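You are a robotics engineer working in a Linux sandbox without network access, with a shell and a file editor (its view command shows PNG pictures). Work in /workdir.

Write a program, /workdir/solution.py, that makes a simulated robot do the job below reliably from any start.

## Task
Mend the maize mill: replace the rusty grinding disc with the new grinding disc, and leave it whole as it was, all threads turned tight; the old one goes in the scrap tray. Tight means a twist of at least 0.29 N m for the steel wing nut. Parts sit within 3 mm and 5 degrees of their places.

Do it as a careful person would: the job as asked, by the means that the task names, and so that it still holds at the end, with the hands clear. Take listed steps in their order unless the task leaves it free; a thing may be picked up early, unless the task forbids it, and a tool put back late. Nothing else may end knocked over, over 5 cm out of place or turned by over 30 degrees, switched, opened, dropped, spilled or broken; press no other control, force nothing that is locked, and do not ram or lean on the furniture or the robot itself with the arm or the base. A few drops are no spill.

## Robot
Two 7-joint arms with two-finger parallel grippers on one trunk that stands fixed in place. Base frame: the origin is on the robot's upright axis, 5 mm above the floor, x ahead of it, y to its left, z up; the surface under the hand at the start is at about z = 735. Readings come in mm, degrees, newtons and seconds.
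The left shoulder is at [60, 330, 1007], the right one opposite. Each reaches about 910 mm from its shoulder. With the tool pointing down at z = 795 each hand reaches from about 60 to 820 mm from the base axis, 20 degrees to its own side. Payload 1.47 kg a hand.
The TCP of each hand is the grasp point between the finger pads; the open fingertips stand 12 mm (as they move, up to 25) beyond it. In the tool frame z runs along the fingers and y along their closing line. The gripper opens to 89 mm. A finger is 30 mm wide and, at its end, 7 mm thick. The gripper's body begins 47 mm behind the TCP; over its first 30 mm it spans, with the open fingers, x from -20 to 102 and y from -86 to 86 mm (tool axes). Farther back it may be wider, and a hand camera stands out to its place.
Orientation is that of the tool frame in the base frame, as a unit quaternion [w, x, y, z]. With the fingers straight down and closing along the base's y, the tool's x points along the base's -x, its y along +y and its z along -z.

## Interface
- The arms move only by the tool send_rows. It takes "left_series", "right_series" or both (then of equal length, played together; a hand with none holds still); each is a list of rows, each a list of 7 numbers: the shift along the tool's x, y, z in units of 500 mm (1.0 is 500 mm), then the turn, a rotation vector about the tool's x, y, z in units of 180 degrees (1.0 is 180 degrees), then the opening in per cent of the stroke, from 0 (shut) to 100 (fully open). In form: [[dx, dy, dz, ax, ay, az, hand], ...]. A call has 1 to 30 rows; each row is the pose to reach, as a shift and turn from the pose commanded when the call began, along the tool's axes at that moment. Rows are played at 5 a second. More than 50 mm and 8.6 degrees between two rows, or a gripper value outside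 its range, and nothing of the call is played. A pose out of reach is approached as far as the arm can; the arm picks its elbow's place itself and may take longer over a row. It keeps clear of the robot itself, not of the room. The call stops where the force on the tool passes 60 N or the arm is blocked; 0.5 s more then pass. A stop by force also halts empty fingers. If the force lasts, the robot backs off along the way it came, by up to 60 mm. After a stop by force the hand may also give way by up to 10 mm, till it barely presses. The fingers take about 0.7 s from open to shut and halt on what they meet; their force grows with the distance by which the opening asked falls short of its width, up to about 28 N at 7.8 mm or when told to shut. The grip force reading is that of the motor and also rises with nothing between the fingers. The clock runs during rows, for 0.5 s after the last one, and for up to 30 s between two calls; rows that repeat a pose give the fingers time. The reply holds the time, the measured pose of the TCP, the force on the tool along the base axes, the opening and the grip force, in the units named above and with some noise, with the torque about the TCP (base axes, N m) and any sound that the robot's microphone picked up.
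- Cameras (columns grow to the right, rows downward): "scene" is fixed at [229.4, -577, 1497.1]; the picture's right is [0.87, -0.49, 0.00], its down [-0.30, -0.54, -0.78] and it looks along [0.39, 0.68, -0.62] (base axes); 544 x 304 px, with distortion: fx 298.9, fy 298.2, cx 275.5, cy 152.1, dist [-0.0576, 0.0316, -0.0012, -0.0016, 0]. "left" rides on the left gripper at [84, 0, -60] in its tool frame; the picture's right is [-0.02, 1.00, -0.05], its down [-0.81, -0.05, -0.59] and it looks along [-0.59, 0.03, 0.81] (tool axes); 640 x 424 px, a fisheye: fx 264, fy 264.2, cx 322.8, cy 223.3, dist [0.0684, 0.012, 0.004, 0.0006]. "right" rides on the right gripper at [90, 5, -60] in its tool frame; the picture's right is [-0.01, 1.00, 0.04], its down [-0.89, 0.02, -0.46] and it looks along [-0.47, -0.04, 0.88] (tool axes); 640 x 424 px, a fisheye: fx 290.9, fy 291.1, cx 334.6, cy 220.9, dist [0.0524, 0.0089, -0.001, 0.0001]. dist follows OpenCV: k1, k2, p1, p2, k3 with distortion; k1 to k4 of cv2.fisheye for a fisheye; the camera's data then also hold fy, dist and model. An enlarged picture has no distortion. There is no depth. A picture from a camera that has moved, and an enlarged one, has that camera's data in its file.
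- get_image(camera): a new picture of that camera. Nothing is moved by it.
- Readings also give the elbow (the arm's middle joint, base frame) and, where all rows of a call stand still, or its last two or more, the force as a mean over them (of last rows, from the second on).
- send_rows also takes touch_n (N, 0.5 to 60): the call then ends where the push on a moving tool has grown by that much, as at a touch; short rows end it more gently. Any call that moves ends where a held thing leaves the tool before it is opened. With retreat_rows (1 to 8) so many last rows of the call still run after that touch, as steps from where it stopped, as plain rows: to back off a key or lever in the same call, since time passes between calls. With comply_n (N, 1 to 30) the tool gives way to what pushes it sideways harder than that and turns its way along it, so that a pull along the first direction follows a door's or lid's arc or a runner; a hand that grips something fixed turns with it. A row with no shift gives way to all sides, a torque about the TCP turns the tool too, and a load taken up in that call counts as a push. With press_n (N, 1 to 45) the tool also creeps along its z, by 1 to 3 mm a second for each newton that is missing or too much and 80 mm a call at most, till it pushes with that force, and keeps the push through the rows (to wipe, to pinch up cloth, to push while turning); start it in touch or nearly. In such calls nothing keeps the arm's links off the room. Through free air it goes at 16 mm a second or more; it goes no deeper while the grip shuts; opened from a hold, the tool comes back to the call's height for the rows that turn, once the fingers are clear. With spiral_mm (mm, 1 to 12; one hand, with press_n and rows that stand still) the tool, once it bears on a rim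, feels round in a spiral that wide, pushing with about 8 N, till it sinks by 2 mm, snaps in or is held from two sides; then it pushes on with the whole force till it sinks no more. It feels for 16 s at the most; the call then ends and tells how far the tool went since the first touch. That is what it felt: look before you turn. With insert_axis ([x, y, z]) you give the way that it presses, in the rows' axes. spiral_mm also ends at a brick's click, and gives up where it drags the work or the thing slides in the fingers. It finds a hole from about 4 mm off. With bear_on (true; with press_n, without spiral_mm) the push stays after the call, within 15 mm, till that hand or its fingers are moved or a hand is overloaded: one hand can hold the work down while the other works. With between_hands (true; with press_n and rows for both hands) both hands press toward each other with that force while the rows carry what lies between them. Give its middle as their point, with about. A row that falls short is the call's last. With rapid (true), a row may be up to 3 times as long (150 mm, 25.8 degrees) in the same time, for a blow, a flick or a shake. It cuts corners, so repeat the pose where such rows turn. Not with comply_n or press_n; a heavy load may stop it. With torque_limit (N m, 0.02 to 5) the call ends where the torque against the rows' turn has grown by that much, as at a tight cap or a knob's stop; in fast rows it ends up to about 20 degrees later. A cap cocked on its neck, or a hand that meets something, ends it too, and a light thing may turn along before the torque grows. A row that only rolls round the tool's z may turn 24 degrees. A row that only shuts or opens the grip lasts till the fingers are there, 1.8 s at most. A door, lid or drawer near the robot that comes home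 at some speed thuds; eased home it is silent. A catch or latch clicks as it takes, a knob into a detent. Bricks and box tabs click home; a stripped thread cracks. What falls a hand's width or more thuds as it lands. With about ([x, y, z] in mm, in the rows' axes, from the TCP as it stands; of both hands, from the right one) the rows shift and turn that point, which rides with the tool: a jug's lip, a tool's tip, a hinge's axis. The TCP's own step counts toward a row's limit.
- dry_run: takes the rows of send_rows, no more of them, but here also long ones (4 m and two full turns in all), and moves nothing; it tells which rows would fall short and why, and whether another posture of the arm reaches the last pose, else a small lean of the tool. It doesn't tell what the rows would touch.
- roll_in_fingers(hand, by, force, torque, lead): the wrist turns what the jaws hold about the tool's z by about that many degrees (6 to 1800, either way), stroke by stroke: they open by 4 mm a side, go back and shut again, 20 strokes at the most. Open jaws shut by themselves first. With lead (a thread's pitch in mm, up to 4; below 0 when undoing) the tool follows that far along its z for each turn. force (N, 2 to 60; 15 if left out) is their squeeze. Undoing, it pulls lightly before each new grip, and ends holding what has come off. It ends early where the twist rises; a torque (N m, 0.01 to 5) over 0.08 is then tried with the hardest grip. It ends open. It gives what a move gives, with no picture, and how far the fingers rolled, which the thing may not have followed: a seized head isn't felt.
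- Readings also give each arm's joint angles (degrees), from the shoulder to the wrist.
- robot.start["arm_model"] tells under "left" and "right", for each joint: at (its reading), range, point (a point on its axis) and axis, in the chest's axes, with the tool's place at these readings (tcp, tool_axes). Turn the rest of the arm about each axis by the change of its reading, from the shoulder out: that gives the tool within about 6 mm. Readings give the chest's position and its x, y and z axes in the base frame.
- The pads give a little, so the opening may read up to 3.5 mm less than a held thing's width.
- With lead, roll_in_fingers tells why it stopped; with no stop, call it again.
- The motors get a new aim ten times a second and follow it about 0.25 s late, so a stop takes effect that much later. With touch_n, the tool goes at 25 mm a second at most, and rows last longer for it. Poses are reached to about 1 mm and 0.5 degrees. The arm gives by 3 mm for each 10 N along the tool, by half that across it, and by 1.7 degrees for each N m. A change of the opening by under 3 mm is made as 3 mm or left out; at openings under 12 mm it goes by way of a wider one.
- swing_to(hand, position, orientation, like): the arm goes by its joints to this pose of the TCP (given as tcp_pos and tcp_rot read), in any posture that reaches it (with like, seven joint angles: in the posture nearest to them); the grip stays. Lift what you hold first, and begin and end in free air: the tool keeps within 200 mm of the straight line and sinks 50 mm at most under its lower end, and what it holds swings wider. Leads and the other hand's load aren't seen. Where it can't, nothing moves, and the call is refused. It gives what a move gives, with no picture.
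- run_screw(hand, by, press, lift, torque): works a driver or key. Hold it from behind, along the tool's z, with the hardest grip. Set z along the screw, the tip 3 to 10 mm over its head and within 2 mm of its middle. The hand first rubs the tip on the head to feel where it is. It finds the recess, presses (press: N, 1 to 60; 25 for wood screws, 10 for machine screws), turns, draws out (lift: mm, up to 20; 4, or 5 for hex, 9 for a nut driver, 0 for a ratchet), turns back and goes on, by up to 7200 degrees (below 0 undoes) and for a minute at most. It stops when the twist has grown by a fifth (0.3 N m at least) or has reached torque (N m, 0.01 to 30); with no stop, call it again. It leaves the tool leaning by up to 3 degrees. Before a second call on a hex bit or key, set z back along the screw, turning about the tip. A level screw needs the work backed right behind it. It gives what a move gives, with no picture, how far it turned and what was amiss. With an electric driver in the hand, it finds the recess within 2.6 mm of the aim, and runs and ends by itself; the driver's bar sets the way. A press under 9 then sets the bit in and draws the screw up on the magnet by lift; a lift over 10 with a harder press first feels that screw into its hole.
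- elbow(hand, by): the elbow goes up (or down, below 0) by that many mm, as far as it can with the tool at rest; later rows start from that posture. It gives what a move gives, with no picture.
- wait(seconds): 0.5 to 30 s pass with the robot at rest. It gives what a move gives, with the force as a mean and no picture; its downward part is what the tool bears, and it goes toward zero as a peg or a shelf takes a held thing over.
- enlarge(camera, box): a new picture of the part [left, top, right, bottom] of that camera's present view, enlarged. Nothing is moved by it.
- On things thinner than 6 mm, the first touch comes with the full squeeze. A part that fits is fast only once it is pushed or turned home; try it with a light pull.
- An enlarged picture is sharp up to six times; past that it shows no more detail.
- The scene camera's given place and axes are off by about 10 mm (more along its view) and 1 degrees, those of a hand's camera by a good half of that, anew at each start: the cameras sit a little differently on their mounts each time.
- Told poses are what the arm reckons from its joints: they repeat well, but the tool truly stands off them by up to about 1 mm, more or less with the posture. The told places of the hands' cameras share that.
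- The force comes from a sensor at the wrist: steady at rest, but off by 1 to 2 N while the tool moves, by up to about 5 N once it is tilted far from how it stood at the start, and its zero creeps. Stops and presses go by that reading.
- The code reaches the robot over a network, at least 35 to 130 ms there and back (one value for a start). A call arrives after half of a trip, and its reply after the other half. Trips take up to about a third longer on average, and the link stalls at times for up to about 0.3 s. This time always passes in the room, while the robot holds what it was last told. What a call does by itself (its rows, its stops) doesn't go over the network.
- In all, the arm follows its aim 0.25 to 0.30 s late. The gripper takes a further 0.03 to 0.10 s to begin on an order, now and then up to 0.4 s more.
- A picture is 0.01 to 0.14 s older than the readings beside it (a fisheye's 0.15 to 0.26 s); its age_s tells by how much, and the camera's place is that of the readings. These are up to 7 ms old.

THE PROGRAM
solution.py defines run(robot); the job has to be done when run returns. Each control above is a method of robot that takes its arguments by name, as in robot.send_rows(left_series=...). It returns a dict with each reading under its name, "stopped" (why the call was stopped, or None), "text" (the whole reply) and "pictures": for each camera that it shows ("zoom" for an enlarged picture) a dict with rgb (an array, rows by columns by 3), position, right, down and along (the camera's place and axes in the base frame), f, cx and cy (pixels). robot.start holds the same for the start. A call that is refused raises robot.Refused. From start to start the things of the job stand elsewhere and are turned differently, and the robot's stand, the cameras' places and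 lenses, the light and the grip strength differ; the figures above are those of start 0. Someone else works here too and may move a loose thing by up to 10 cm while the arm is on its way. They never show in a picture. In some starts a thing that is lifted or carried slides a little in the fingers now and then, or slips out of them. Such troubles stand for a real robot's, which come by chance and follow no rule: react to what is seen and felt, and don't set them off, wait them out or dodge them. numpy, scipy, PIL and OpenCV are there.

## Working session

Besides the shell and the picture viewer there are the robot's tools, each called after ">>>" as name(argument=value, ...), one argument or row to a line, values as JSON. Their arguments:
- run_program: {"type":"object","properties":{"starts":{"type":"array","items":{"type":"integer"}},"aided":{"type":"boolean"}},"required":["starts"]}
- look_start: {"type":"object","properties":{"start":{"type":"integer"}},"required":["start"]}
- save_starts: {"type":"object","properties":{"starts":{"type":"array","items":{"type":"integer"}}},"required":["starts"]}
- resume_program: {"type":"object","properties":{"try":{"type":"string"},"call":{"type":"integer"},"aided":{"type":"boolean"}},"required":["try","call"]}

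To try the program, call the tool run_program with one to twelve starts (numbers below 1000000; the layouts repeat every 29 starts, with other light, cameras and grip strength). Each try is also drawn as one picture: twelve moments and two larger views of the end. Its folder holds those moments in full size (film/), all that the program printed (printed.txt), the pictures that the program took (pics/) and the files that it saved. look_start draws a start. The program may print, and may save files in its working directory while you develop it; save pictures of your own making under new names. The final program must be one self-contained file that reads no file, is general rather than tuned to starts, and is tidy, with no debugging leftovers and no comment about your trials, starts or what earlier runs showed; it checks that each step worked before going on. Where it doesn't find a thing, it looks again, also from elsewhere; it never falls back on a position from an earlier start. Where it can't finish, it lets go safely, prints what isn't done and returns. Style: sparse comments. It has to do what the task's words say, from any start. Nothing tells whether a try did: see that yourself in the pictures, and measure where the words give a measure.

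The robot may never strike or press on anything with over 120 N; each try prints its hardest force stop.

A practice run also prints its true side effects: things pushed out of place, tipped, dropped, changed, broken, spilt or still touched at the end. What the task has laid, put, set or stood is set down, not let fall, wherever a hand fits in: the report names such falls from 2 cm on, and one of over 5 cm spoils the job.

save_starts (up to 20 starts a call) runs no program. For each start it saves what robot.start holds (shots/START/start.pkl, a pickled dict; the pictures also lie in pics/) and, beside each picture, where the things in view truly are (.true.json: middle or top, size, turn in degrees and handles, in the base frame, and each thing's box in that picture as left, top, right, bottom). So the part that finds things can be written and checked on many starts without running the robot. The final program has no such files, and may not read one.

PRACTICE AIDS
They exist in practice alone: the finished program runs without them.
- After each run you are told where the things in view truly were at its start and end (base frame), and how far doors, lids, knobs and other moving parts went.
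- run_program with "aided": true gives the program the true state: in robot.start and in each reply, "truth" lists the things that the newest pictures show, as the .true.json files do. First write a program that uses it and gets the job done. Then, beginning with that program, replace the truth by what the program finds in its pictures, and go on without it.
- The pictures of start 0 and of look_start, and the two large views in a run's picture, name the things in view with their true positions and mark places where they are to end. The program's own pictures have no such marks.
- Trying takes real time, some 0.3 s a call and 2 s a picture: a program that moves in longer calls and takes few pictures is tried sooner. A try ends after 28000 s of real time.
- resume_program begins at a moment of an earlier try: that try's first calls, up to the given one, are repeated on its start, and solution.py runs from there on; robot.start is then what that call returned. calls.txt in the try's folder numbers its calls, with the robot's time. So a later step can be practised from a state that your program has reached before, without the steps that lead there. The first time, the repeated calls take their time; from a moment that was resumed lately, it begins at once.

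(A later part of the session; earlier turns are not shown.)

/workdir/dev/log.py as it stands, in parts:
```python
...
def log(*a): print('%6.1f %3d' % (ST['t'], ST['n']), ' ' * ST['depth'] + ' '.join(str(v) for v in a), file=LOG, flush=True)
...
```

```bash
cd /workdir && cat > dev/L <<'E'
#!/bin/bash
# L run t0 t1 [width]
awk -v a=$2 -v b=$3 '$1>=a && $1<=b' /workdir/runs/$1/log.txt | grep -v ' pic ' | sed 's/  */ /g; s/, /,/g; s/\. send/./; s/the commanded pose.*//' | cut -c1-${4:-200}
E
chmod +x dev/L; for s in 4 8 39; do echo == $s; grep -B7 -m1 TROUBLE runs/009_start$s/log.txt | sed 's/  */ /g; s/, /,/g' | cut -c1-330; done
```

```text
== 4
 221.3 118 > inspect 
 221.3 119 pic 22
 221.3 119 = held near wing nut score 0.82 in_hand [ 0.45 0.01 31.19] axis [-0.35 -0.12] yaw 90.4 [452.8 196.2 786.1] y-116.2 t0.4 TRUE d [-0.2 0.2 0.1] y64.0 t0
 222.5 120 . send l 2 [452.0,195.7,816.9] w 41.1 f [0.6,-0.3,-0.3] m [0.06,0.07,0.01] q [36,4,-17,139,1,36,-7] 
 225.3 121 . send l 8 {'touch_n': 4} [452.2,196.2,778.8] w 35.9 f [0.5,-0.1,-0.3] m [0.03,0.06,0.01] q [40,11,-20,140,7,30,-11] 
 227.2 122 . send l 6 {'touch_n': 4} [452.1,195.5,767.1] w 35.9 f [0.4,-0.2,0.0] m [0.04,0.05,0.0] q [39,13,-20,140,8,28,-13] 
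 228.5 123 . send l 3 [451.9,196.1,791.7] w 35.9 f [0.8,-0.3,-0.1] m [0.05,0.1,0.0] q [40,8,-21,140,5,32,-10] 
 228.5 123 TROUBLE the near wing nut did not come to rest where it should
== 8
 213.1 122 . send l 1 [706.6,98.0,991.3] w 58.2 f [-0.1,-0.6,-0.1] m [0.08,-0.02,0.0] q [175,-68,-88,42,-77,103,7] left hand out of reach,approached as far as the arm can: row 1 (row 1: joint 1 at its end (1 is at the shoulder); short by 8.0 mm and 0.0 degrees) / 
 214.1 123 . elbo l 0 {'by': 50} [706.8,98.3,991.3] w 58.2 f [0.1,-0.4,-0.3] m [0.05,0.0,0.0] q [175,-66,-94,42,-71,100,6] left hand out of reach,approached as far as the arm can: row 1
 215.6 124 . send l 4 [705.5,95.3,991.2] w 58.2 f [0.3,-0.5,-0.4] m [0.06,0.03,0.0] q [175,-66,-94,42,-71,100,6] 
 216.5 125 . elbo l 0 {'by': 45} [705.5,95.3,991.1] w 58.2 f [0.2,-0.5,-0.2] m [0.06,0.03,0.0] q [175,-66,-94,42,-71,100,6] left hand out of reach,approached as far as the arm can: row 1
 217.3 126 . send l 3 [706.0,95.2,986.2] w 58.2 f [0.1,-0.4,-0.3] m [0.05,0.0,0.0] q [174,-66,-94,43,-71,100,6] left hand out of reach,approached as far as the arm can: row 1 (row 1: joint 1 at its end (1 is at the shoulder); short by 10.0 mm and 1.0 degrees) / 
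 218.0 127 . send l 1 [706.6,97.9,993.3] w 58.2 f [0.2,0.0,-0.3] m [0.0,0.02,-0.01] q [175,-68,-88,42,-77,102,7] left hand out of reach,approached as far as the arm can: row 1 (row 1: joint 1 at its end (1 is at the shoulder); short by 8.0 mm and 0.0 degrees) / 
 219.0 128 . elbo l 0 {'by': 49} [706.5,97.7,993.2] w 58.2 f [0.1,-0.2,-0.4] m [0.02,0.01,0.0] q [175,-65,-95,42,-70,100,6] left hand out of reach,approached as far as the arm can: row 1
 219.0 128 TROUBLE the left hand could not get to its place
== 39
 212.5 120 . elbo l 0 {'by': 61} [634.2,38.8,1021.3] w 59.6 f [0.2,0.0,0.0] m [0.0,0.01,0.0] q [175,-60,-94,51,-63,104,8] left hand out of reach,approached as far as the arm can: row 1
 213.5 121 . send l 6 [640.3,42.1,1021.5] w 60.0 f [0.2,-0.1,-0.1] m [0.01,0.01,0.0] q [175,-60,-94,51,-64,103,7] left hand out of reach,approached as far as the arm can: row 2 (row 2: joint 1 at its end (1 is at the shoulder); short by 29.0 mm and 2.0 degrees) / 
 214.2 122 . send l 1 [639.4,42.5,1025.2] w 59.6 f [0.2,-0.2,-0.1] m [0.02,0.02,0.01] q [175,-60,-94,51,-64,103,7] left hand out of reach,approached as far as the arm can: row 1 (row 1: joint 1 at its end (1 is at the shoulder); short by 11.0 mm and 0.0 degrees) / 
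 215.1 123 . elbo l 0 {'by': 54} [639.4,42.5,1025.1] w 59.6 f [0.1,-0.1,-0.1] m [0.02,0.01,0.01] q [175,-60,-94,51,-64,103,7] left hand out of reach,approached as far as the arm can: row 1
 216.1 124 . send l 5 [642.7,44.7,1024.9] w 60.0 f [0.2,-0.1,-0.1] m [0.02,0.03,0.01] q [175,-60,-94,50,-64,103,7] left hand out of reach,approached as far as the arm can: row 2 (row 2: joint 1 at its end (1 is at the shoulder); short by 29.0 mm and 2.0 degrees) / 
 216.9 125 . send l 1 [642.7,44.9,1028.4] w 60.0 f [-0.1,-0.1,-0.1] m [0.01,-0.03,0.01] q [175,-60,-94,50,-64,103,7] left hand out of reach,approached as far as the arm can: row 1 (row 1: joint 1 at its end (1 is at the shoulder); short by 12.0 mm and 0.0 degrees) / 
 217.8 126 . elbo l 0 {'by': 53} [642.7,44.9,1028.5] w 60.0 f [0.0,-0.1,0.0] m [0.02,-0.01,0.01] q [175,-60,-94,50,-64,103,7] left hand out of reach,approached as far as the arm can: row 1
 217.8 126 TROUBLE the left hand could not get to its place
```

```bash
cd /workdir && grep -E 'twist|seen.*nut|TROUBLE|torque_limit.: 0.22|screw_on|inserted.*nut|0.14.*stopped' runs/009_start7/log.txt | sed 's/  */ /g; s/, /,/g; s/ q \[[^]]*\]//; s/stopped in row \([0-9]*\).*/STOP \1/' | awk '/screw_on/{f=1} f' | cut -c1-150 | head -48
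```

```text
 574.2 323 > screw_on near wing nut
 579.1 326 = seen True near wing nut score 0.79 [427.7 179.2 730.8] y56.3 t0.0 TRUE d [-0.3 0.2 -0.2] y-124.0 t0
 602.9 345 = inserted near wing nut off seat [-0.2 0.35 5.68]
 605.0 347 = seen True near wing nut score 0.82 [509.2 32. 892.2] y91.8 t0.0 TRUE d [-0.8 1. -1.8] y-88.0 t0
 608.1 350 = seen True near wing nut score 0.82 [509.2 32.1 892.8] y91.8 t0.0 TRUE d [-0.8 1.1 -1.2] y-88.0 t0
 699.9 391 . send l 9 {'torque_limit': 0.14} [509.3,31.6,916.6] w 40.3 f [-1.3,-0.5,0.9] m [-0.03,-0.06,-0.08] / STOP 9
 704.1 395 = seen True near wing nut score 0.77 [509.3 31.9 886. ] y-179.1 t0.0 TRUE d [-0.7 0.9 -1. ] y1.0 t0
 713.4 400 twist 0.000 angle -0.2 w 53.6
 719.0 405 = seen True near wing nut score 0.79 [509.5 32.1 886.3] y-179.0 t0.0 TRUE d [-0.5 1.1 -0.7] y1.0 t0
 727.1 411 twist -0.000 angle -0.0 w 53.6
 732.8 416 = seen True near wing nut score 0.78 [509.5 31.8 886.2] y-179.0 t0.0 TRUE d [-0.5 0.8 -0.8] y1.0 t0
 741.9 423 twist 0.000 angle -0.0 w 53.6
 747.7 428 = seen True near wing nut score 0.79 [509.5 32.1 886. ] y-179.1 t0.0 TRUE d [-0.5 1.1 -1. ] y1.0 t0
 754.8 433 twist -0.000 angle -0.0 w 54.1
 758.9 436 TROUBLE the near wing nut did not get tight
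 758.9 436 TROUBLE the near wing nut did not get tight
 758.9 436 > screw_on near wing nut
 761.7 439 = seen True near wing nut score 0.80 [509.7 31.9 886.2] y-179.0 t0.0 TRUE d [-0.3 0.9 -0.8] y1.0 t0
 774.6 447 . send l 3 {'torque_limit': 0.14} [509.5,32.5,916.6] w 40.3 f [2.6,-0.4,0.0] m [0.07,0.29,-0.03] / STOP 2
 778.9 451 = seen True near wing nut score 0.77 [509.4 31.8 886.2] y-178.5 t0.0 TRUE d [-0.6 0.8 -0.8] y1.0 t0
 788.1 456 twist -0.010 angle -0.1 w 53.6
 793.9 461 = seen True near wing nut score 0.78 [509.6 31.9 886.1] y-178.6 t0.0 TRUE d [-0.4 0.9 -0.9] y1.0 t0
 800.9 466 twist -0.010 angle -0.2 w 54.1
 806.5 471 = seen True near wing nut score 0.79 [509.8 32. 886.3] y-178.5 t0.0 TRUE d [-0.2 1. -0.7] y1.0 t0
 815.7 478 twist -0.000 angle -0.3 w 53.6
 821.5 483 = seen True near wing nut score 0.78 [509.6 32.1 886.4] y-178.6 t0.0 TRUE d [-0.4 1.1 -0.6] y1.0 t0
 828.5 488 twist 0.000 angle -0.3 w 54.1
 832.9 491 TROUBLE the near wing nut did not get tight
 832.9 491 TROUBLE the near wing nut did not get tight
 832.9 491 > screw_on near wing nut
 835.6 494 = seen True near wing nut score 0.80 [509.6 32.1 886.5] y-178.6 t0.0 TRUE d [-0.4 1.1 -0.5] y1.0 t0
 846.2 500 . send l 3 {'torque_limit': 0.14} [509.4,32.3,917.0] w 40.3 f [1.1,0.1,0.4] m [0.06,0.07,-0.04] / STOP 2
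 850.5 504 = seen True near wing nut score 0.77 [509.3 31.7 886.4] y-177.1 t0.0 TRUE d [-0.7 0.7 -0.6] y3.0 t0
 861.0 510 twist 0.000 angle -0.0 w 53.6
 866.7 515 = seen True near wing nut score 0.80 [509.5 32. 886.2] y-177.1 t0.0 TRUE d [-0.5 1. -0.8] y3.0 t0
 875.9 522 twist -0.000 angle 0.4 w 54.1
 878.9 524 . send l 25 {'torque_limit': 0.22} [509.3,32.0,924.6] w 4.0 f [2.1,-0.7,0.4] m [0.05,0.16,-0.08] / STOP 4
 880.1 525 twist -0.060 angle -8.1 w 4.0
 881.4 526 twist 0.190 angle -8.8 w 4.0
 882.7 527 twist 0.210 angle -10.5 w 4.0
 883.9 528 twist 0.250 angle -11.7 w 4.0
 885.2 529 twist 0.330 angle -13.3 w 4.0
 886.5 530 twist 0.350 angle -14.8 w 4.0
 887.8 531 twist 0.420 angle -16.1 w 4.0
 889.1 532 twist 0.400 angle -17.6 w 4.0
 890.4 533 twist 0.450 angle -18.9 w 4.0
 893.1 534 > screw_on far wing nut
 897.5 537 = seen True far wing nut score 0.81 [506.2 235.9 730.9] y-87.3 t0.0 TRUE d [ 0.2 0.9 -0.1] y-88.0 t0
```

```bash
cd /workdir && ls && ls src dev runs && wc -l src/*.py && cat src/a_head.py src/b_arm.py
```

```text
__pycache__
dev
pics
runs
shots
solution.py
src
start0
dev:
G.json
L
X.json
base.py
build.sh
cal.py
cal2.py
cal3.py
dbg.py
exp1.py
geo.py
geofit.py
lib.py
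log.py
reach.py
s.jpg
sheet.py
summ.py
t1.py
t2.py
t3.py
t4.py
t5.py
t6.py

runs:
003_start0
004_start24
005_start24
006_start24
007_start0
007_start1
007_start11
007_start13
007_start16
007_start2
007_start20
007_start22
007_start28
007_start3
007_start39
007_start8
008_start1
008_start24
009_start16
009_start24
009_start39
009_start4
009_start7
009_start8

src:
a_head.py
b_arm.py
c_vision.py
d_models.py
e_table.py
f_hand.py
g_bench.py
h_nuts.py
i_job.py
   88 src/a_head.py
  154 src/b_arm.py
  287 src/c_vision.py
  109 src/d_models.py
  152 src/e_table.py
  158 src/f_hand.py
  222 src/g_bench.py
   62 src/h_nuts.py
  324 src/i_job.py
 1556 total
"""Replace the rusty grinding disc of the maize mill.

Parts are found by fitting edge models to pictures from the hand cameras. The left hand
takes the mill apart and rebuilds it; the right hand serves the scrap tray.
Lengths are in mm, angles in degrees. Part dimensions are those of a mill of scale 1.
"""

from functools import lru_cache
from typing import NamedTuple

import cv2
import numpy as np
from scipy import ndimage
from scipy.spatial import ConvexHull
from scipy.spatial.transform import Rotation

UP = np.array([0., 0., 1.])
DOWN = np.diag([-1., 1., -1.])
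STROKE = 88.7
POOR_FIT, GOOD_FIT = .48, .58


class Trouble(Exception):
    """A step did not work; it may be tried again."""


def vec(*v):
    return np.array(v, float)


def unit(v):
    return v / np.maximum(np.linalg.norm(v, axis=-1, keepdims=True), 1e-9)


def rot(v):
    return cv2.Rodrigues(np.radians(np.asarray(v, float)))[0]


def rotvec(R):
    return np.degrees(Rotation.from_matrix(R).as_rotvec())


def rot_z(a):
    return rot([0, 0, a])


def heading(v):
    return float(np.degrees(np.arctan2(v[1], v[0])))


def wrap(a, period=360.):
    return (a + period / 2) % period - period / 2


class Pose:
    def __init__(self, p=(0, 0, 0), R=None):
        self.p = np.array(p, float)
        self.R = np.eye(3) if R is None else R

    def __mul__(self, other):
        return Pose(self.p + self.R @ other.p, self.R @ other.R)

    def __call__(self, points):
        return np.asarray(points, float) @ self.R.T + self.p

    def inv(self):
        return Pose(-self.R.T @ self.p, self.R.T)

    def shifted(self, d):
        return Pose(self.p + d, self.R)

    def raised(self, h):
        return self.shifted(h * UP)

    def at_height(self, z):
        return self.raised(z - self.p[2])

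    @property
    def yaw(self):
        return heading(self.R[:, 0])

    @property
    def tilt(self):
        return float(np.degrees(np.arccos(np.clip(self.R[2, 2], -1, 1))))


def upright(p, yaw):
    return Pose(p, rot_z(yaw))


# ---------------------------------------------------------------- arms

def tip_reach(width):
    """How far the fingertips stand beyond the TCP at this opening."""
    return float(np.sqrt(55 ** 2 - (35.47 - (STROKE - width) / 2) ** 2) - 30.04)


def tool_rotation(yaw, lean=(0, 0, 0)):
    return rot(lean) @ rot_z(yaw) @ DOWN


def split_rotation(R):
    """Yaw and lean (a level rotation vector) of a tool rotation."""
    axis = vec(R[1, 2], -R[0, 2], 0)
    lean = unit(axis) * np.degrees(np.arctan2(np.linalg.norm(axis), -R[2, 2]))
    return heading((rot(-lean) @ R @ DOWN)[:, 0]), lean


@lru_cache(None)
def hand_outline(width):
    """Points on the underside of fingers, links, body, camera and wrist, in the tool frame."""
    tip, y = tip_reach(width), width / 2
    patches = [(-15, 15, y, y + 7, tip), (-9, 9, y + 7, y + 15, tip - 12), (-18, 18, y, y + 26, tip - 38),
               (-20, 20, 0, max(y + 42, 68), -47), (-37, 37, 0, 50, -65), (30, 104, 0, 18, -47),
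               (-57, -37, 0, 25, -85), (-45, 45, 0, 45, -150)]
    half = np.array([(x, y, z) for x0, x1, y0, y1, z in patches for x in np.linspace(x0, x1, int((x1 - x0) / 12) + 2)
                     for y in np.linspace(y0, y1, int((y1 - y0) / 12) + 2)])
    return np.vstack([half, half * (1, -1, 1)])


class Arm:
    """aim is the pose last commanded, as far as it is known; pose is the measured one."""

    def __init__(self, robot, side):
        self.robot, self.side = robot, side
        self.sign = 1 if side == 'left' else -1
        self.shoulder = vec(*robot.start['arm_model'][side]['point'][0]) + robot.start['chest position']
        self.read(robot.start)
        self.aim = self.pose
        self.opening = self.width

    def read(self, reply):
        w, x, y, z = reply[self.side + '_tcp_rot']
        self.pose = Pose(reply[self.side + '_tcp_pos'], Rotation.from_quat([x, y, z, w]).as_matrix())
        width = reply[self.side + '_grip_width']
        self.width = STROKE if width > STROKE - 1.2 else width
        self.force = vec(*reply[self.side + '_ft_force'])
        self.moment = vec(*reply[self.side + '_moment'])
        self.joints = reply[self.side + '_joint angles']
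        self.elbow = vec(*reply[self.side + '_elbow'])
        self.stopped, self.text = reply['stopped'], reply['text']

    def bearing(self, p):
        return heading(p - self.shoulder)

    def middle_yaw(self, p):
        """The tool's yaw at which the last joint is in the middle of its range."""
        return self.bearing(p) + 180 * self.sign

    def wrist_turn(self, pose):
        return wrap(split_rotation(pose.R)[0] - self.middle_yaw(pose.p))

    def over(self, p, wrist_turn):
        return Pose(p, tool_rotation(self.middle_yaw(vec(*p)) + wrist_turn))

    def wrist(self, pose):
        z = pose.R[:, 2]
        flange = pose.p - 246.8 * z
        out = flange - self.shoulder
        return flange - 76 * unit(out - z * (out @ z))

    def slack(self, pose):
        """Arm length to spare at this pose."""
        return 648.8 - float(np.linalg.norm(self.wrist(pose) - self.shoulder))

    def outward(self, p):
        """Axis about which a lean of the tool gains reach."""
        return rot_z(self.bearing(p)) @ (0, -1, 0)

    def leaned(self, pose, slack=10):
        """The pose, leaned as much as it takes to reach it."""
        for _ in range(45):
            if self.slack(pose) < slack:
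                pose = Pose(pose.p, rot(self.outward(pose.p)) @ pose.R)
        return pose

    def forearm(self, pose):
        """Points on the underside of the forearm, with the elbow up."""
        wrist = self.wrist(pose)
        line = wrist + np.arange(-40, 161, 20)[:, None] * unit(self.shoulder - wrist) - 55 * UP
        return np.vstack([line + d * self.outward(pose.p) for d in (-40, -20, 0, 20, 40)])

    def between(self, a, b, step=45., turn=8.):
        """Poses from a to b, turning the way the last joint allows."""
        (_, la), (_, lb) = split_rotation(a.R), split_rotation(b.R)
        ya, yb = (self.middle_yaw(c.p) + self.wrist_turn(c) for c in (a, b))
        n = max(np.linalg.norm(b.p - a.p) / step, (abs(yb - ya) + np.linalg.norm(lb - la)) / turn, 1)
        ts = np.linspace(0, 1, int(np.ceil(n - 1e-6)) + 1)[1:]
        return [Pose(a.p + t * (b.p - a.p), tool_rotation(ya + t * (yb - ya), la + t * (lb - la))) for t in ts]

    def play(self, steps, **options):
        """Run through poses and openings; False if the motion was stopped or fell short."""
        for first in range(0, len(steps), 30):
            back, pose, rows = self.aim.inv(), self.aim, []
            for step in steps[first:first + 30]:
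                if isinstance(step, Pose):
                    pose = step
                else:
                    self.opening = float(np.clip(step, 0, STROKE))
                d = back * pose
                row = np.r_[d.p / 500, rotvec(d.R) / 180, 100 * self.opening / STROKE]
                rows.append([round(float(v), 7) for v in row])
            self.read(self.robot.send_rows(**{self.side + '_series': rows}, **options))
            failed = self.stopped or 'out of reach' in self.text
            self.aim = self.pose if failed or 'press_n' in options or 'comply_n' in options else pose
            if failed:
                return False
        return True

    def move(self, *goals, step=45., turn=8., hold=0, **options):
        steps, last = [], self.aim
        for goal in goals:
            if isinstance(goal, Pose):
                steps += self.between(last, goal, step, turn)
                last = goal
            else:
                steps.append(goal)
        return self.play(steps + [last] * hold, **options)

    def settle(self, goal, within=.4):
        """Go to a nearby pose in free air, correcting for what the arm misses it by."""
        for _ in range(3):
            if np.linalg.norm(self.pose.p - goal.p) > within or np.linalg.norm(rotvec(self.pose.R.T @ goal.R)) > within:
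                self.aim = self.pose
                self.move(goal, step=10, turn=5, hold=1)
        self.aim = self.pose

    def jaws(self, opening):
        self.play([opening])
        return self.width

    def raise_elbow(self):
        axis = unit(self.wrist(self.pose) - self.shoulder)
        out = self.elbow - self.shoulder
        out -= axis * (out @ axis)
        missing = np.linalg.norm(out) * np.hypot(*axis[:2]) - out[2]
        if missing > .1 * np.linalg.norm(out) + 5:
            try:
                self.read(self.robot.elbow(hand=self.side, by=round(float(min(.9 * missing, 150)))))
                self.aim = self.pose
            except self.robot.Refused:
                pass
```

```bash
cd /workdir && cat src/c_vision.py src/d_models.py
```

```text
# ---------------------------------------------------------------- edge models and their fit

class Shape:
    """Sharp edges, round bodies (for their outlines) and convex solids (for what they hide)."""

    def __init__(self, spacing=2.):
        self.spacing = spacing
        self.points, self.tangents = np.zeros((0, 3)), np.zeros((0, 3))
        self.cones, self.solids, self.hulls = [], [], []

    def edge(self, points, tangents):
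        self.points = np.vstack([self.points, points])
        self.tangents = np.vstack([self.tangents, np.broadcast_to(tangents, points.shape)])

    def spread(self, length, least=1):
        n = max(least, int(length / self.spacing + .37))
        return (np.arange(n)[:, None] + .5) / n

    def line(self, a, b):
        a, b = vec(*a), vec(*b)
        self.edge(a + self.spread(np.linalg.norm(b - a)) * (b - a), unit(b - a))

    def loop(self, corners):
        for a, b in zip(corners, np.roll(corners, 1, 0)):
            self.line(a, b)

    def circle(self, r, z, x=0.):
        a = 2 * np.pi * self.spread(2 * np.pi * r, 24)
        self.edge(np.c_[x + r * np.cos(a), r * np.sin(a), z + 0 * a], np.c_[-np.sin(a), np.cos(a), 0 * a])

    def solid(self, corners):
        self.hulls.append(corners)
        self.solids.append(np.unique(np.round(ConvexHull(corners).equations, 4), axis=0))

    def cone(self, r0, z0, r1, z1, x=0., rims=(True, True)):
        for r, z, wanted in ((r0, z0, rims[0]), (r1, z1, rims[1])):
            if wanted:
                self.circle(r, z, x)
        self.cones.append((x, r0, z0, r1, z1))
        a = np.arange(20) * np.pi / 10
        self.solid(np.vstack([np.c_[x + r * np.cos(a), r * np.sin(a), z + 0 * a] for r, z in ((r0, z0), (r1, z1))]))

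    def prism(self, face, depth, edges=True):
        face = np.array(face, float)
        if edges:
            self.loop(face)
            self.loop(face + depth)
            for p in face:
                self.line(p, p + depth)
        self.solid(np.vstack([face, face + depth]))

    def box(self, xs, ys, zs, edges=True):
        face = [(xs[i], ys[j], zs[0]) for i, j in ((0, 0), (1, 0), (1, 1), (0, 1))]
        self.prism(face, vec(0, 0, zs[1] - zs[0]), edges)

    def edges_from(self, eye):
        points, tangents = [self.points], [self.tangents]
        for x, r0, z0, r1, z1 in self.cones:
            d = eye[:2] - (x, 0)
            cosine = (r0 + (r1 - r0) * (eye[2] - z0) / (z1 - z0)) / max(np.hypot(*d), 1e-6)
            if abs(cosine) < .95:
                for side in (-1, 1):
                    a = np.arctan2(d[1], d[0]) + side * np.arccos(cosine)
                    lo, hi = (vec(x + r * np.cos(a), r * np.sin(a), z) for r, z in ((r0, z0), (r1, z1)))
                    t = self.spread(abs(z1 - z0))
                    points.append(lo + t * (hi - lo))
                    tangents.append(unit(hi - lo) + 0 * t)
        return np.vstack(points), np.vstack(tangents)

    def hides(self, eye, points, shrink=.25):
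        hidden = np.zeros(len(points), bool)
        for planes in self.solids:
            at_eye = planes[:, :3] @ eye + planes[:, 3] + shrink
            slope = (points - eye) @ planes[:, :3].T
            t = -at_eye / np.where(np.abs(slope) < 1e-9, 1e-9, slope)
            hidden |= np.where(slope <= -1e-9, t, 0).max(1).clip(0) < np.where(slope > -1e-9, t, 1).min(1).clip(None, 1)
        return hidden


class Item:
    """A shape at a pose. play is the spread allowed in a fit: shift, turn (along axes) and size."""

    def __init__(self, shape, pose, scale=1., play=None, axes=None):
        self.shape, self.pose, self.scale = shape, pose, scale
        self.play = np.zeros(7)
        if play is not None:
            self.play[:len(play)] = play
        self.axes = np.eye(3) if axes is None else axes
        self.score = 0.

    def local(self, points):
        return self.pose.inv()(points) / self.scale

    def world(self, points):
        return self.pose(np.asarray(points) * self.scale)

    def corners(self):
        return self.world(np.vstack(self.shape.hulls))

    def guess(self, pose=None, play=None, axes=None):
        return Item(self.shape, pose or self.pose, self.scale, play, axes)

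    def hides(self, eye, points, shrink=.25):
        return self.shape.hides(self.local(eye), self.local(points), shrink)

    def visible_edges(self, eye, others=()):
        points, tangents = self.shape.edges_from(self.local(eye))
        keep = ~self.shape.hides(self.local(eye), points)
        points, tangents = self.world(points[keep]), tangents[keep] @ self.pose.R.T
        keep = np.linalg.norm(np.cross(tangents, unit(points - eye)), axis=1) > .25
        for other in others:
            if other is not self:
                keep &= ~other.hides(eye, points)
        return points[keep], tangents[keep]


class View:
    """A picture of a hand camera. mount holds its shift and turn against its told place."""

    def __init__(self, picture, tool, width, mount):
        self.rgb, self.tool, self.width, self.mount = np.ascontiguousarray(picture['rgb']), tool, width, mount
        u, _, vt = np.linalg.svd(np.c_[picture['right'], picture['down'], picture['along']])
        self.told = Pose(picture['position'], u @ vt)
        self.focal = vec(picture['f'], picture.get('fy', picture['f']))
        self.centre = vec(picture['cx'], picture['cy'])
        self.lens = picture['dist'] if picture.get('model') == 'fisheye' else None
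        self.size = vec(*self.rgb.shape[1::-1])
        self.smoothed, self.carried = {}, []

    @property
    def camera(self):
        return Pose(self.told.p + self.tool.R @ self.mount[:3], rot(self.tool.R @ self.mount[3:]) @ self.told.R)

    def mount_effect(self, points, across):
        """How far points seem to move along a direction for a change of each mount term."""
        return -np.c_[across @ self.tool.R, np.radians(np.cross(points - self.camera.p, across)) @ self.tool.R]

    def bend(self, angle):
        return angle * (1 + sum(k * angle ** (2 * i + 2) for i, k in enumerate(self.lens)))

    def pixels(self, rays):
        if self.lens is None:
            return rays[..., :2] / np.maximum(rays[..., 2:], 1e-3) * self.focal + self.centre
        off = np.maximum(np.linalg.norm(rays[..., :2], axis=-1, keepdims=True), 1e-9)
        return rays[..., :2] / off * self.bend(np.arctan2(off, rays[..., 2:])) * self.focal + self.centre

    def project(self, points):
        return self.pixels(self.camera.inv()(points))

    def rays(self, pixels):
        q = (np.asarray(pixels, float) - self.centre) / self.focal
        off = np.maximum(np.linalg.norm(q, axis=-1, keepdims=True), 1e-9)
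        angles = np.linspace(0, 1.6, 200)
        angle = np.arctan(off) if self.lens is None else np.interp(off, self.bend(angles), angles)
        return np.concatenate([q / off * np.sin(angle), np.cos(angle)], -1) @ self.camera.R.T

    def on_level(self, pixels, z):
        eye, rays = self.camera.p, self.rays(pixels)
        return eye + rays * (z - eye[2]) / np.minimum(rays[..., 2:], -1e-3)

    def inside(self, pixels, border=3):
        return np.all((pixels > border) & (pixels < self.size - 1 - border), axis=-1)

    def image(self, blur):
        """Smoothed picture on a scale where contrast hardly depends on brightness."""
        blur = float(2 ** (np.round(2 * np.log2(max(blur, 1.))) / 2))
        if blur not in self.smoothed:
            self.smoothed = {blur: np.log(cv2.GaussianBlur(self.rgb.astype(np.float32), (0, 0), .8 * blur) + 25)}
        return self.smoothed[blur], blur

    def fingers(self):
        place = Pose([0, self.width / 2, tip_reach(self.width)])
        return [Item(FINGER, self.tool * Pose(R=rot_z(a)) * place) for a in (0, 180)]


def sample(image, pixels):
    flat = pixels.reshape(-1, 2).astype(np.float32)
    grid = np.resize(flat, (-(-len(flat) // 1024), 1024, 2))
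    values = cv2.remap(image, grid, None, cv2.INTER_LINEAR, borderMode=cv2.BORDER_REPLICATE)
    return values.reshape((-1,) + image.shape[2:])[:len(flat)].reshape(pixels.shape[:-1] + image.shape[2:])


def edge_candidates(view, points, tangents, reach):
    """For each model point: the strongest picture edges across it, as offsets in mm along a direction."""
    at = view.project(points)
    keep = view.inside(at)
    points, tangents, at = points[keep], tangents[keep], at[keep]
    if len(points) < 3:
        return None
    across = unit(np.cross(tangents, points - view.camera.p))
    along = unit(view.project(points + .1 * tangents) - at)
    normal = np.c_[-along[:, 1], along[:, 0]]
    gain = np.sum((view.project(points + .1 * across) - at) * normal, 1) / .1
    density = float(np.median(np.abs(gain)))
    image, step = view.image(max(reach * density / 16, .2 * density))
    n = int(np.ceil(reach * density / step)) + 3
    line = at[:, None] + step * np.arange(-n, n + 1)[None, :, None] * normal[:, None]
    profile = sum(sample(image, line + k * step * along[:, None]) for k in (-1.5, 0, 1.5)) / 3
    slope = np.linalg.norm(profile[:, 2:] - profile[:, :-2], axis=2)
    lo, mid, hi = slope[:, :-2], slope[:, 1:-1], slope[:, 2:]
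    offset = np.arange(2 - n, n - 1) + .5 * (lo - hi) / np.minimum(lo - 2 * mid + hi, -1e-9)
    strength = np.where((mid > lo) & (mid >= hi), mid ** 2 / (mid ** 2 + .1 ** 2), 0)
    best = np.argsort(-strength, 1)[:, :5]
    offset, strength = np.take_along_axis(offset, best, 1).clip(-n, n), np.take_along_axis(strength, best, 1)
    return points, across, offset * step / gain[:, None], strength, np.full(len(points), step / density)


def match_weights(offset, strength, shift, spread):
    """Soft choice among each point's candidate edges: the offset aimed at and the trust in it."""
    near = strength * np.exp(-.5 * ((offset - shift[:, None]) / spread[:, None]) ** 2)
    total = near.sum(1)
    return (near * offset).sum(1) / np.maximum(total, 1e-12), total / (total + .15), near.max(1)


def fit(items, views, reaches=(6, 3, 1.5), around=(), calibrate=False):
    """Move the items (and, to calibrate, the camera mount) till their edges lie on the pictures' edges."""
    mount = views[0].mount
    play = np.concatenate([i.play for i in items] + [vec(5, 5, 5, .8, .8, .8) * calibrate])
    free = play > 0
    moved = np.r_[np.zeros(7 * len(items)), mount]
    for reach in reaches:
        blocks = []
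        for view in views:
            eye, fingers = view.camera.p, view.fingers()
            scene = [*items, *around, *fingers]
            for k, item in enumerate(items + fingers * calibrate):
                found = edge_candidates(view, *item.visible_edges(eye, scene), reach)
                if found is None:
                    continue
                points, across = found[:2]
                J = np.zeros((len(points), len(play)))
                if k < len(items):
                    arm = points - item.pose.p
                    J[:, 7 * k:7 * k + 7] = np.c_[across @ item.axes, np.radians(np.cross(arm, across)) @ item.axes,
                                                  np.sum(arm * across, 1)]
                J[:, -6:] = view.mount_effect(points, across)
                blocks.append((J[:, free], *found[2:], np.full(len(points), k)))
        for item in items:
            item.score = 0.
        if not blocks:
            break
        J, offset, strength, grain, owner = (np.concatenate(b) for b in zip(*blocks))
        change = np.zeros(free.sum())
        for width in np.geomspace(.5, .15, 10) * reach:
            spread = np.maximum(width, .7 * grain)
            goal, trust, _ = match_weights(offset, strength, J @ change, spread)
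            weight = trust / (3 * spread) ** 2
            change = np.linalg.solve((J.T * weight) @ J + np.diag(play[free] ** -2.),
                                     (J.T * weight) @ goal - moved[free] / play[free] ** 2)
        support = match_weights(offset, strength, J @ change, np.maximum(.4, grain))[2]
        step = np.zeros(len(play))
        step[free] = change
        moved += step
        mount += step[-6:]
        for k, item in enumerate(items):
            d = step[7 * k:7 * k + 7]
            item.pose = Pose(item.pose.p + item.axes @ d[:3], rot(item.axes @ d[3:6]) @ item.pose.R)
            item.scale *= 1 + d[6]
            item.score = float(support[owner == k].sum() / (np.sum(owner == k) + 10))
    return items[0] if items else None


def best_fit(guesses, views, reaches=(6, 3), around=()):
    """The guess that fits best after each has been fitted roughly and the best three finely."""
    rough = sorted((fit([g], views, reaches, around) for g in guesses), key=lambda g: -g.score)
    return max((fit([g], views, (3, 1.5, 1), around) for g in rough[:3]), key=lambda g: g.score)


def calibrate_on_fingers(views):
    """Set the camera's mount from where the dark fingers show in its pictures."""
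    mount = views[0].mount
    shifts = np.mgrid[-18:19:2, -18:19:2, -18:19:2].reshape(3, -1).T.astype(float)
    contrast = np.zeros(len(shifts))
    for view in views:
        grey = np.log(cv2.GaussianBlur(view.rgb.max(2).astype(np.float32), (0, 0), 3).clip(25, 110))
        camera = view.camera
        for finger in view.fingers():
            points, tangents = finger.visible_edges(camera.p)
            out = unit(np.cross(tangents, points - camera.p))
            out *= np.sign(np.sum(out * (points - finger.world([0, 4, -20])), 1))[:, None]
            for side in (-1, 1):
                rays = camera.inv()(points + 1.5 * side * out) - (shifts @ view.tool.R.T @ camera.R)[:, None]
                contrast += side * sample(grey, view.pixels(rays)).sum(1)
    mount[:3] += shifts[contrast.argmax()]
    fit([], views, (3, 2, 1.2, 1), calibrate=True)


# ---------------------------------------------------------------- the parts

STUD_X, STUD_TOP, PIN_TOP = 68., 176.8, 142.8
DISC_SEAT, CUP_SEAT, BRIDGE_SEAT, NUT_SEAT = 111.85, 133.85, 140., 162.
PITCH, THREAD_LENGTH = 1.25, 8.8
MILL_TOP, TRAY_SIZE, TRAY_FLOOR = 196.3, 150., 4.


def finger_shape():
    s = Shape(1.5)
    s.line((-15, .13, -4), (-15, .13, -32))
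    s.line((-11, .13, -.6), (11, .13, -.6))
    s.line((16, 7.03, -4), (16, 7.03, -12))
    s.line((8, 14, -14), (8, 14, -34))
    s.spacing = .4
    s.line((14.8, 2.7, -.65), (14.8, 6.3, -.65))
    s.box((-15, 15), (.3, 6.8), (-45, -1), False)
    s.box((-7.5, 7.5), (6, 13.5), (-70, -12), False)
    return s


def mill_shape():
    s = Shape()
    s.cone(44.95, 106.9, 44.95, 111.75)
    s.cone(48, 99.9, 48, 106.9)
    for side in (-1, 1):
        s.box((side * 40, side * 79.3), (-11.4, 11.4), (96, 103.6))
        s.cone(9.35, 103.6, 9.35, BRIDGE_SEAT, side * STUD_X)
        s.cone(3.95, BRIDGE_SEAT, 3.95, 175.5, side * STUD_X)
        s.circle(3, STUD_TOP, side * STUD_X)
    s.box((-7, 7), (-7, 7), (111.75, 130.1))
    s.cone(4.8, 130.1, 4.8, 141)
    s.circle(3.6, PIN_TOP)
    return s


def disc_shape():
    s = Shape()
    s.cone(44.95, 0, 44.95, 5)
    s.cone(17, 6.5, 17, 22)
    for a in range(45, 360, 90):
        for y in (-1.7, 1.7):
            s.line(rot_z(a) @ (19, y, 7.8), rot_z(a) @ (40.5, y, 7.8))
    s.spacing = .6
    for z in (0, 22):
        s.loop([rot_z(a) @ (7.5, 7.5, z) for a in range(0, 360, 90)])
    return s


def cup_shape():
    s = Shape(1.)
    s.cone(11.93, 0, 11.93, 15.75)
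    s.cone(11.93, 15.75, 6, 18.4, rims=(False, False))
    s.circle(11.93, 9.85)
    s.circle(5.4, 0)
    return s


def bridge_shape():
    s = Shape()
    for side in (-1, 1):
        s.cone(11.88, 0, 11.88, 22, side * STUD_X)
        for z in (0, 22):
            s.circle(4.5, z, side * STUD_X)
        for z in (14.1, 20.8):
            s.line((-60, side * 10.83, z), (60, side * 10.83, z))
    s.box((-62, 62), (-10.83, 10.83), (14.1, 20.8), False)
    s.cone(10.9, 22, 9, 29.2)
    s.cone(3.9, 29.2, 3.9, 40.8, rims=(False, False))
    s.box((-15.6, 15.6), (-2.85, 2.85), (40.8, 56.3))
    return s


def nut_shape():
    s = Shape(1.)
    s.cone(9.5, 0, 7.55, 11)
    for z in (0, 11):
        s.circle(4.4, z)
    wing = (8.5, .3), (20.6, 10.7), (19.9, 19.5), (13, 19.6), (6.9, 10.4)
    for side in (-1, 1):
        s.prism([(side * r, -1.83, z) for r, z in wing], vec(0, 3.66, 0))
    return s


def tray_shape():
    s, h = Shape(), TRAY_SIZE / 2
    for a in range(0, 360, 90):
        s.prism([rot_z(a) @ (x, y, 0) for x, y in ((h - 4, -h), (h, -h), (h, h), (h - 4, h))], 34 * UP, False)
    return s


FINGER, MILL, DISC, CUP = finger_shape(), mill_shape(), disc_shape(), cup_shape()
BRIDGE, NUT, TRAY = bridge_shape(), nut_shape(), tray_shape()


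def stack_shape(*layers):
    """The mill with parts on its axis, each given as (shape, height)."""
    s = Shape()
    for shape, z in ((MILL, 0),) + layers:
        s.edge(shape.points + z * UP, shape.tangents)
        s.cones += [(x, r0, z0 + z, r1, z1 + z) for x, r0, z0, r1, z1 in shape.cones]
        s.hulls += [corners + z * UP for corners in shape.hulls]
        s.solids += [np.c_[p[:, :3], p[:, 3] - z * p[:, 2]] for p in shape.solids]
    return s


WHOLE_MILL = stack_shape((DISC, DISC_SEAT), (CUP, CUP_SEAT), (BRIDGE, BRIDGE_SEAT))
```

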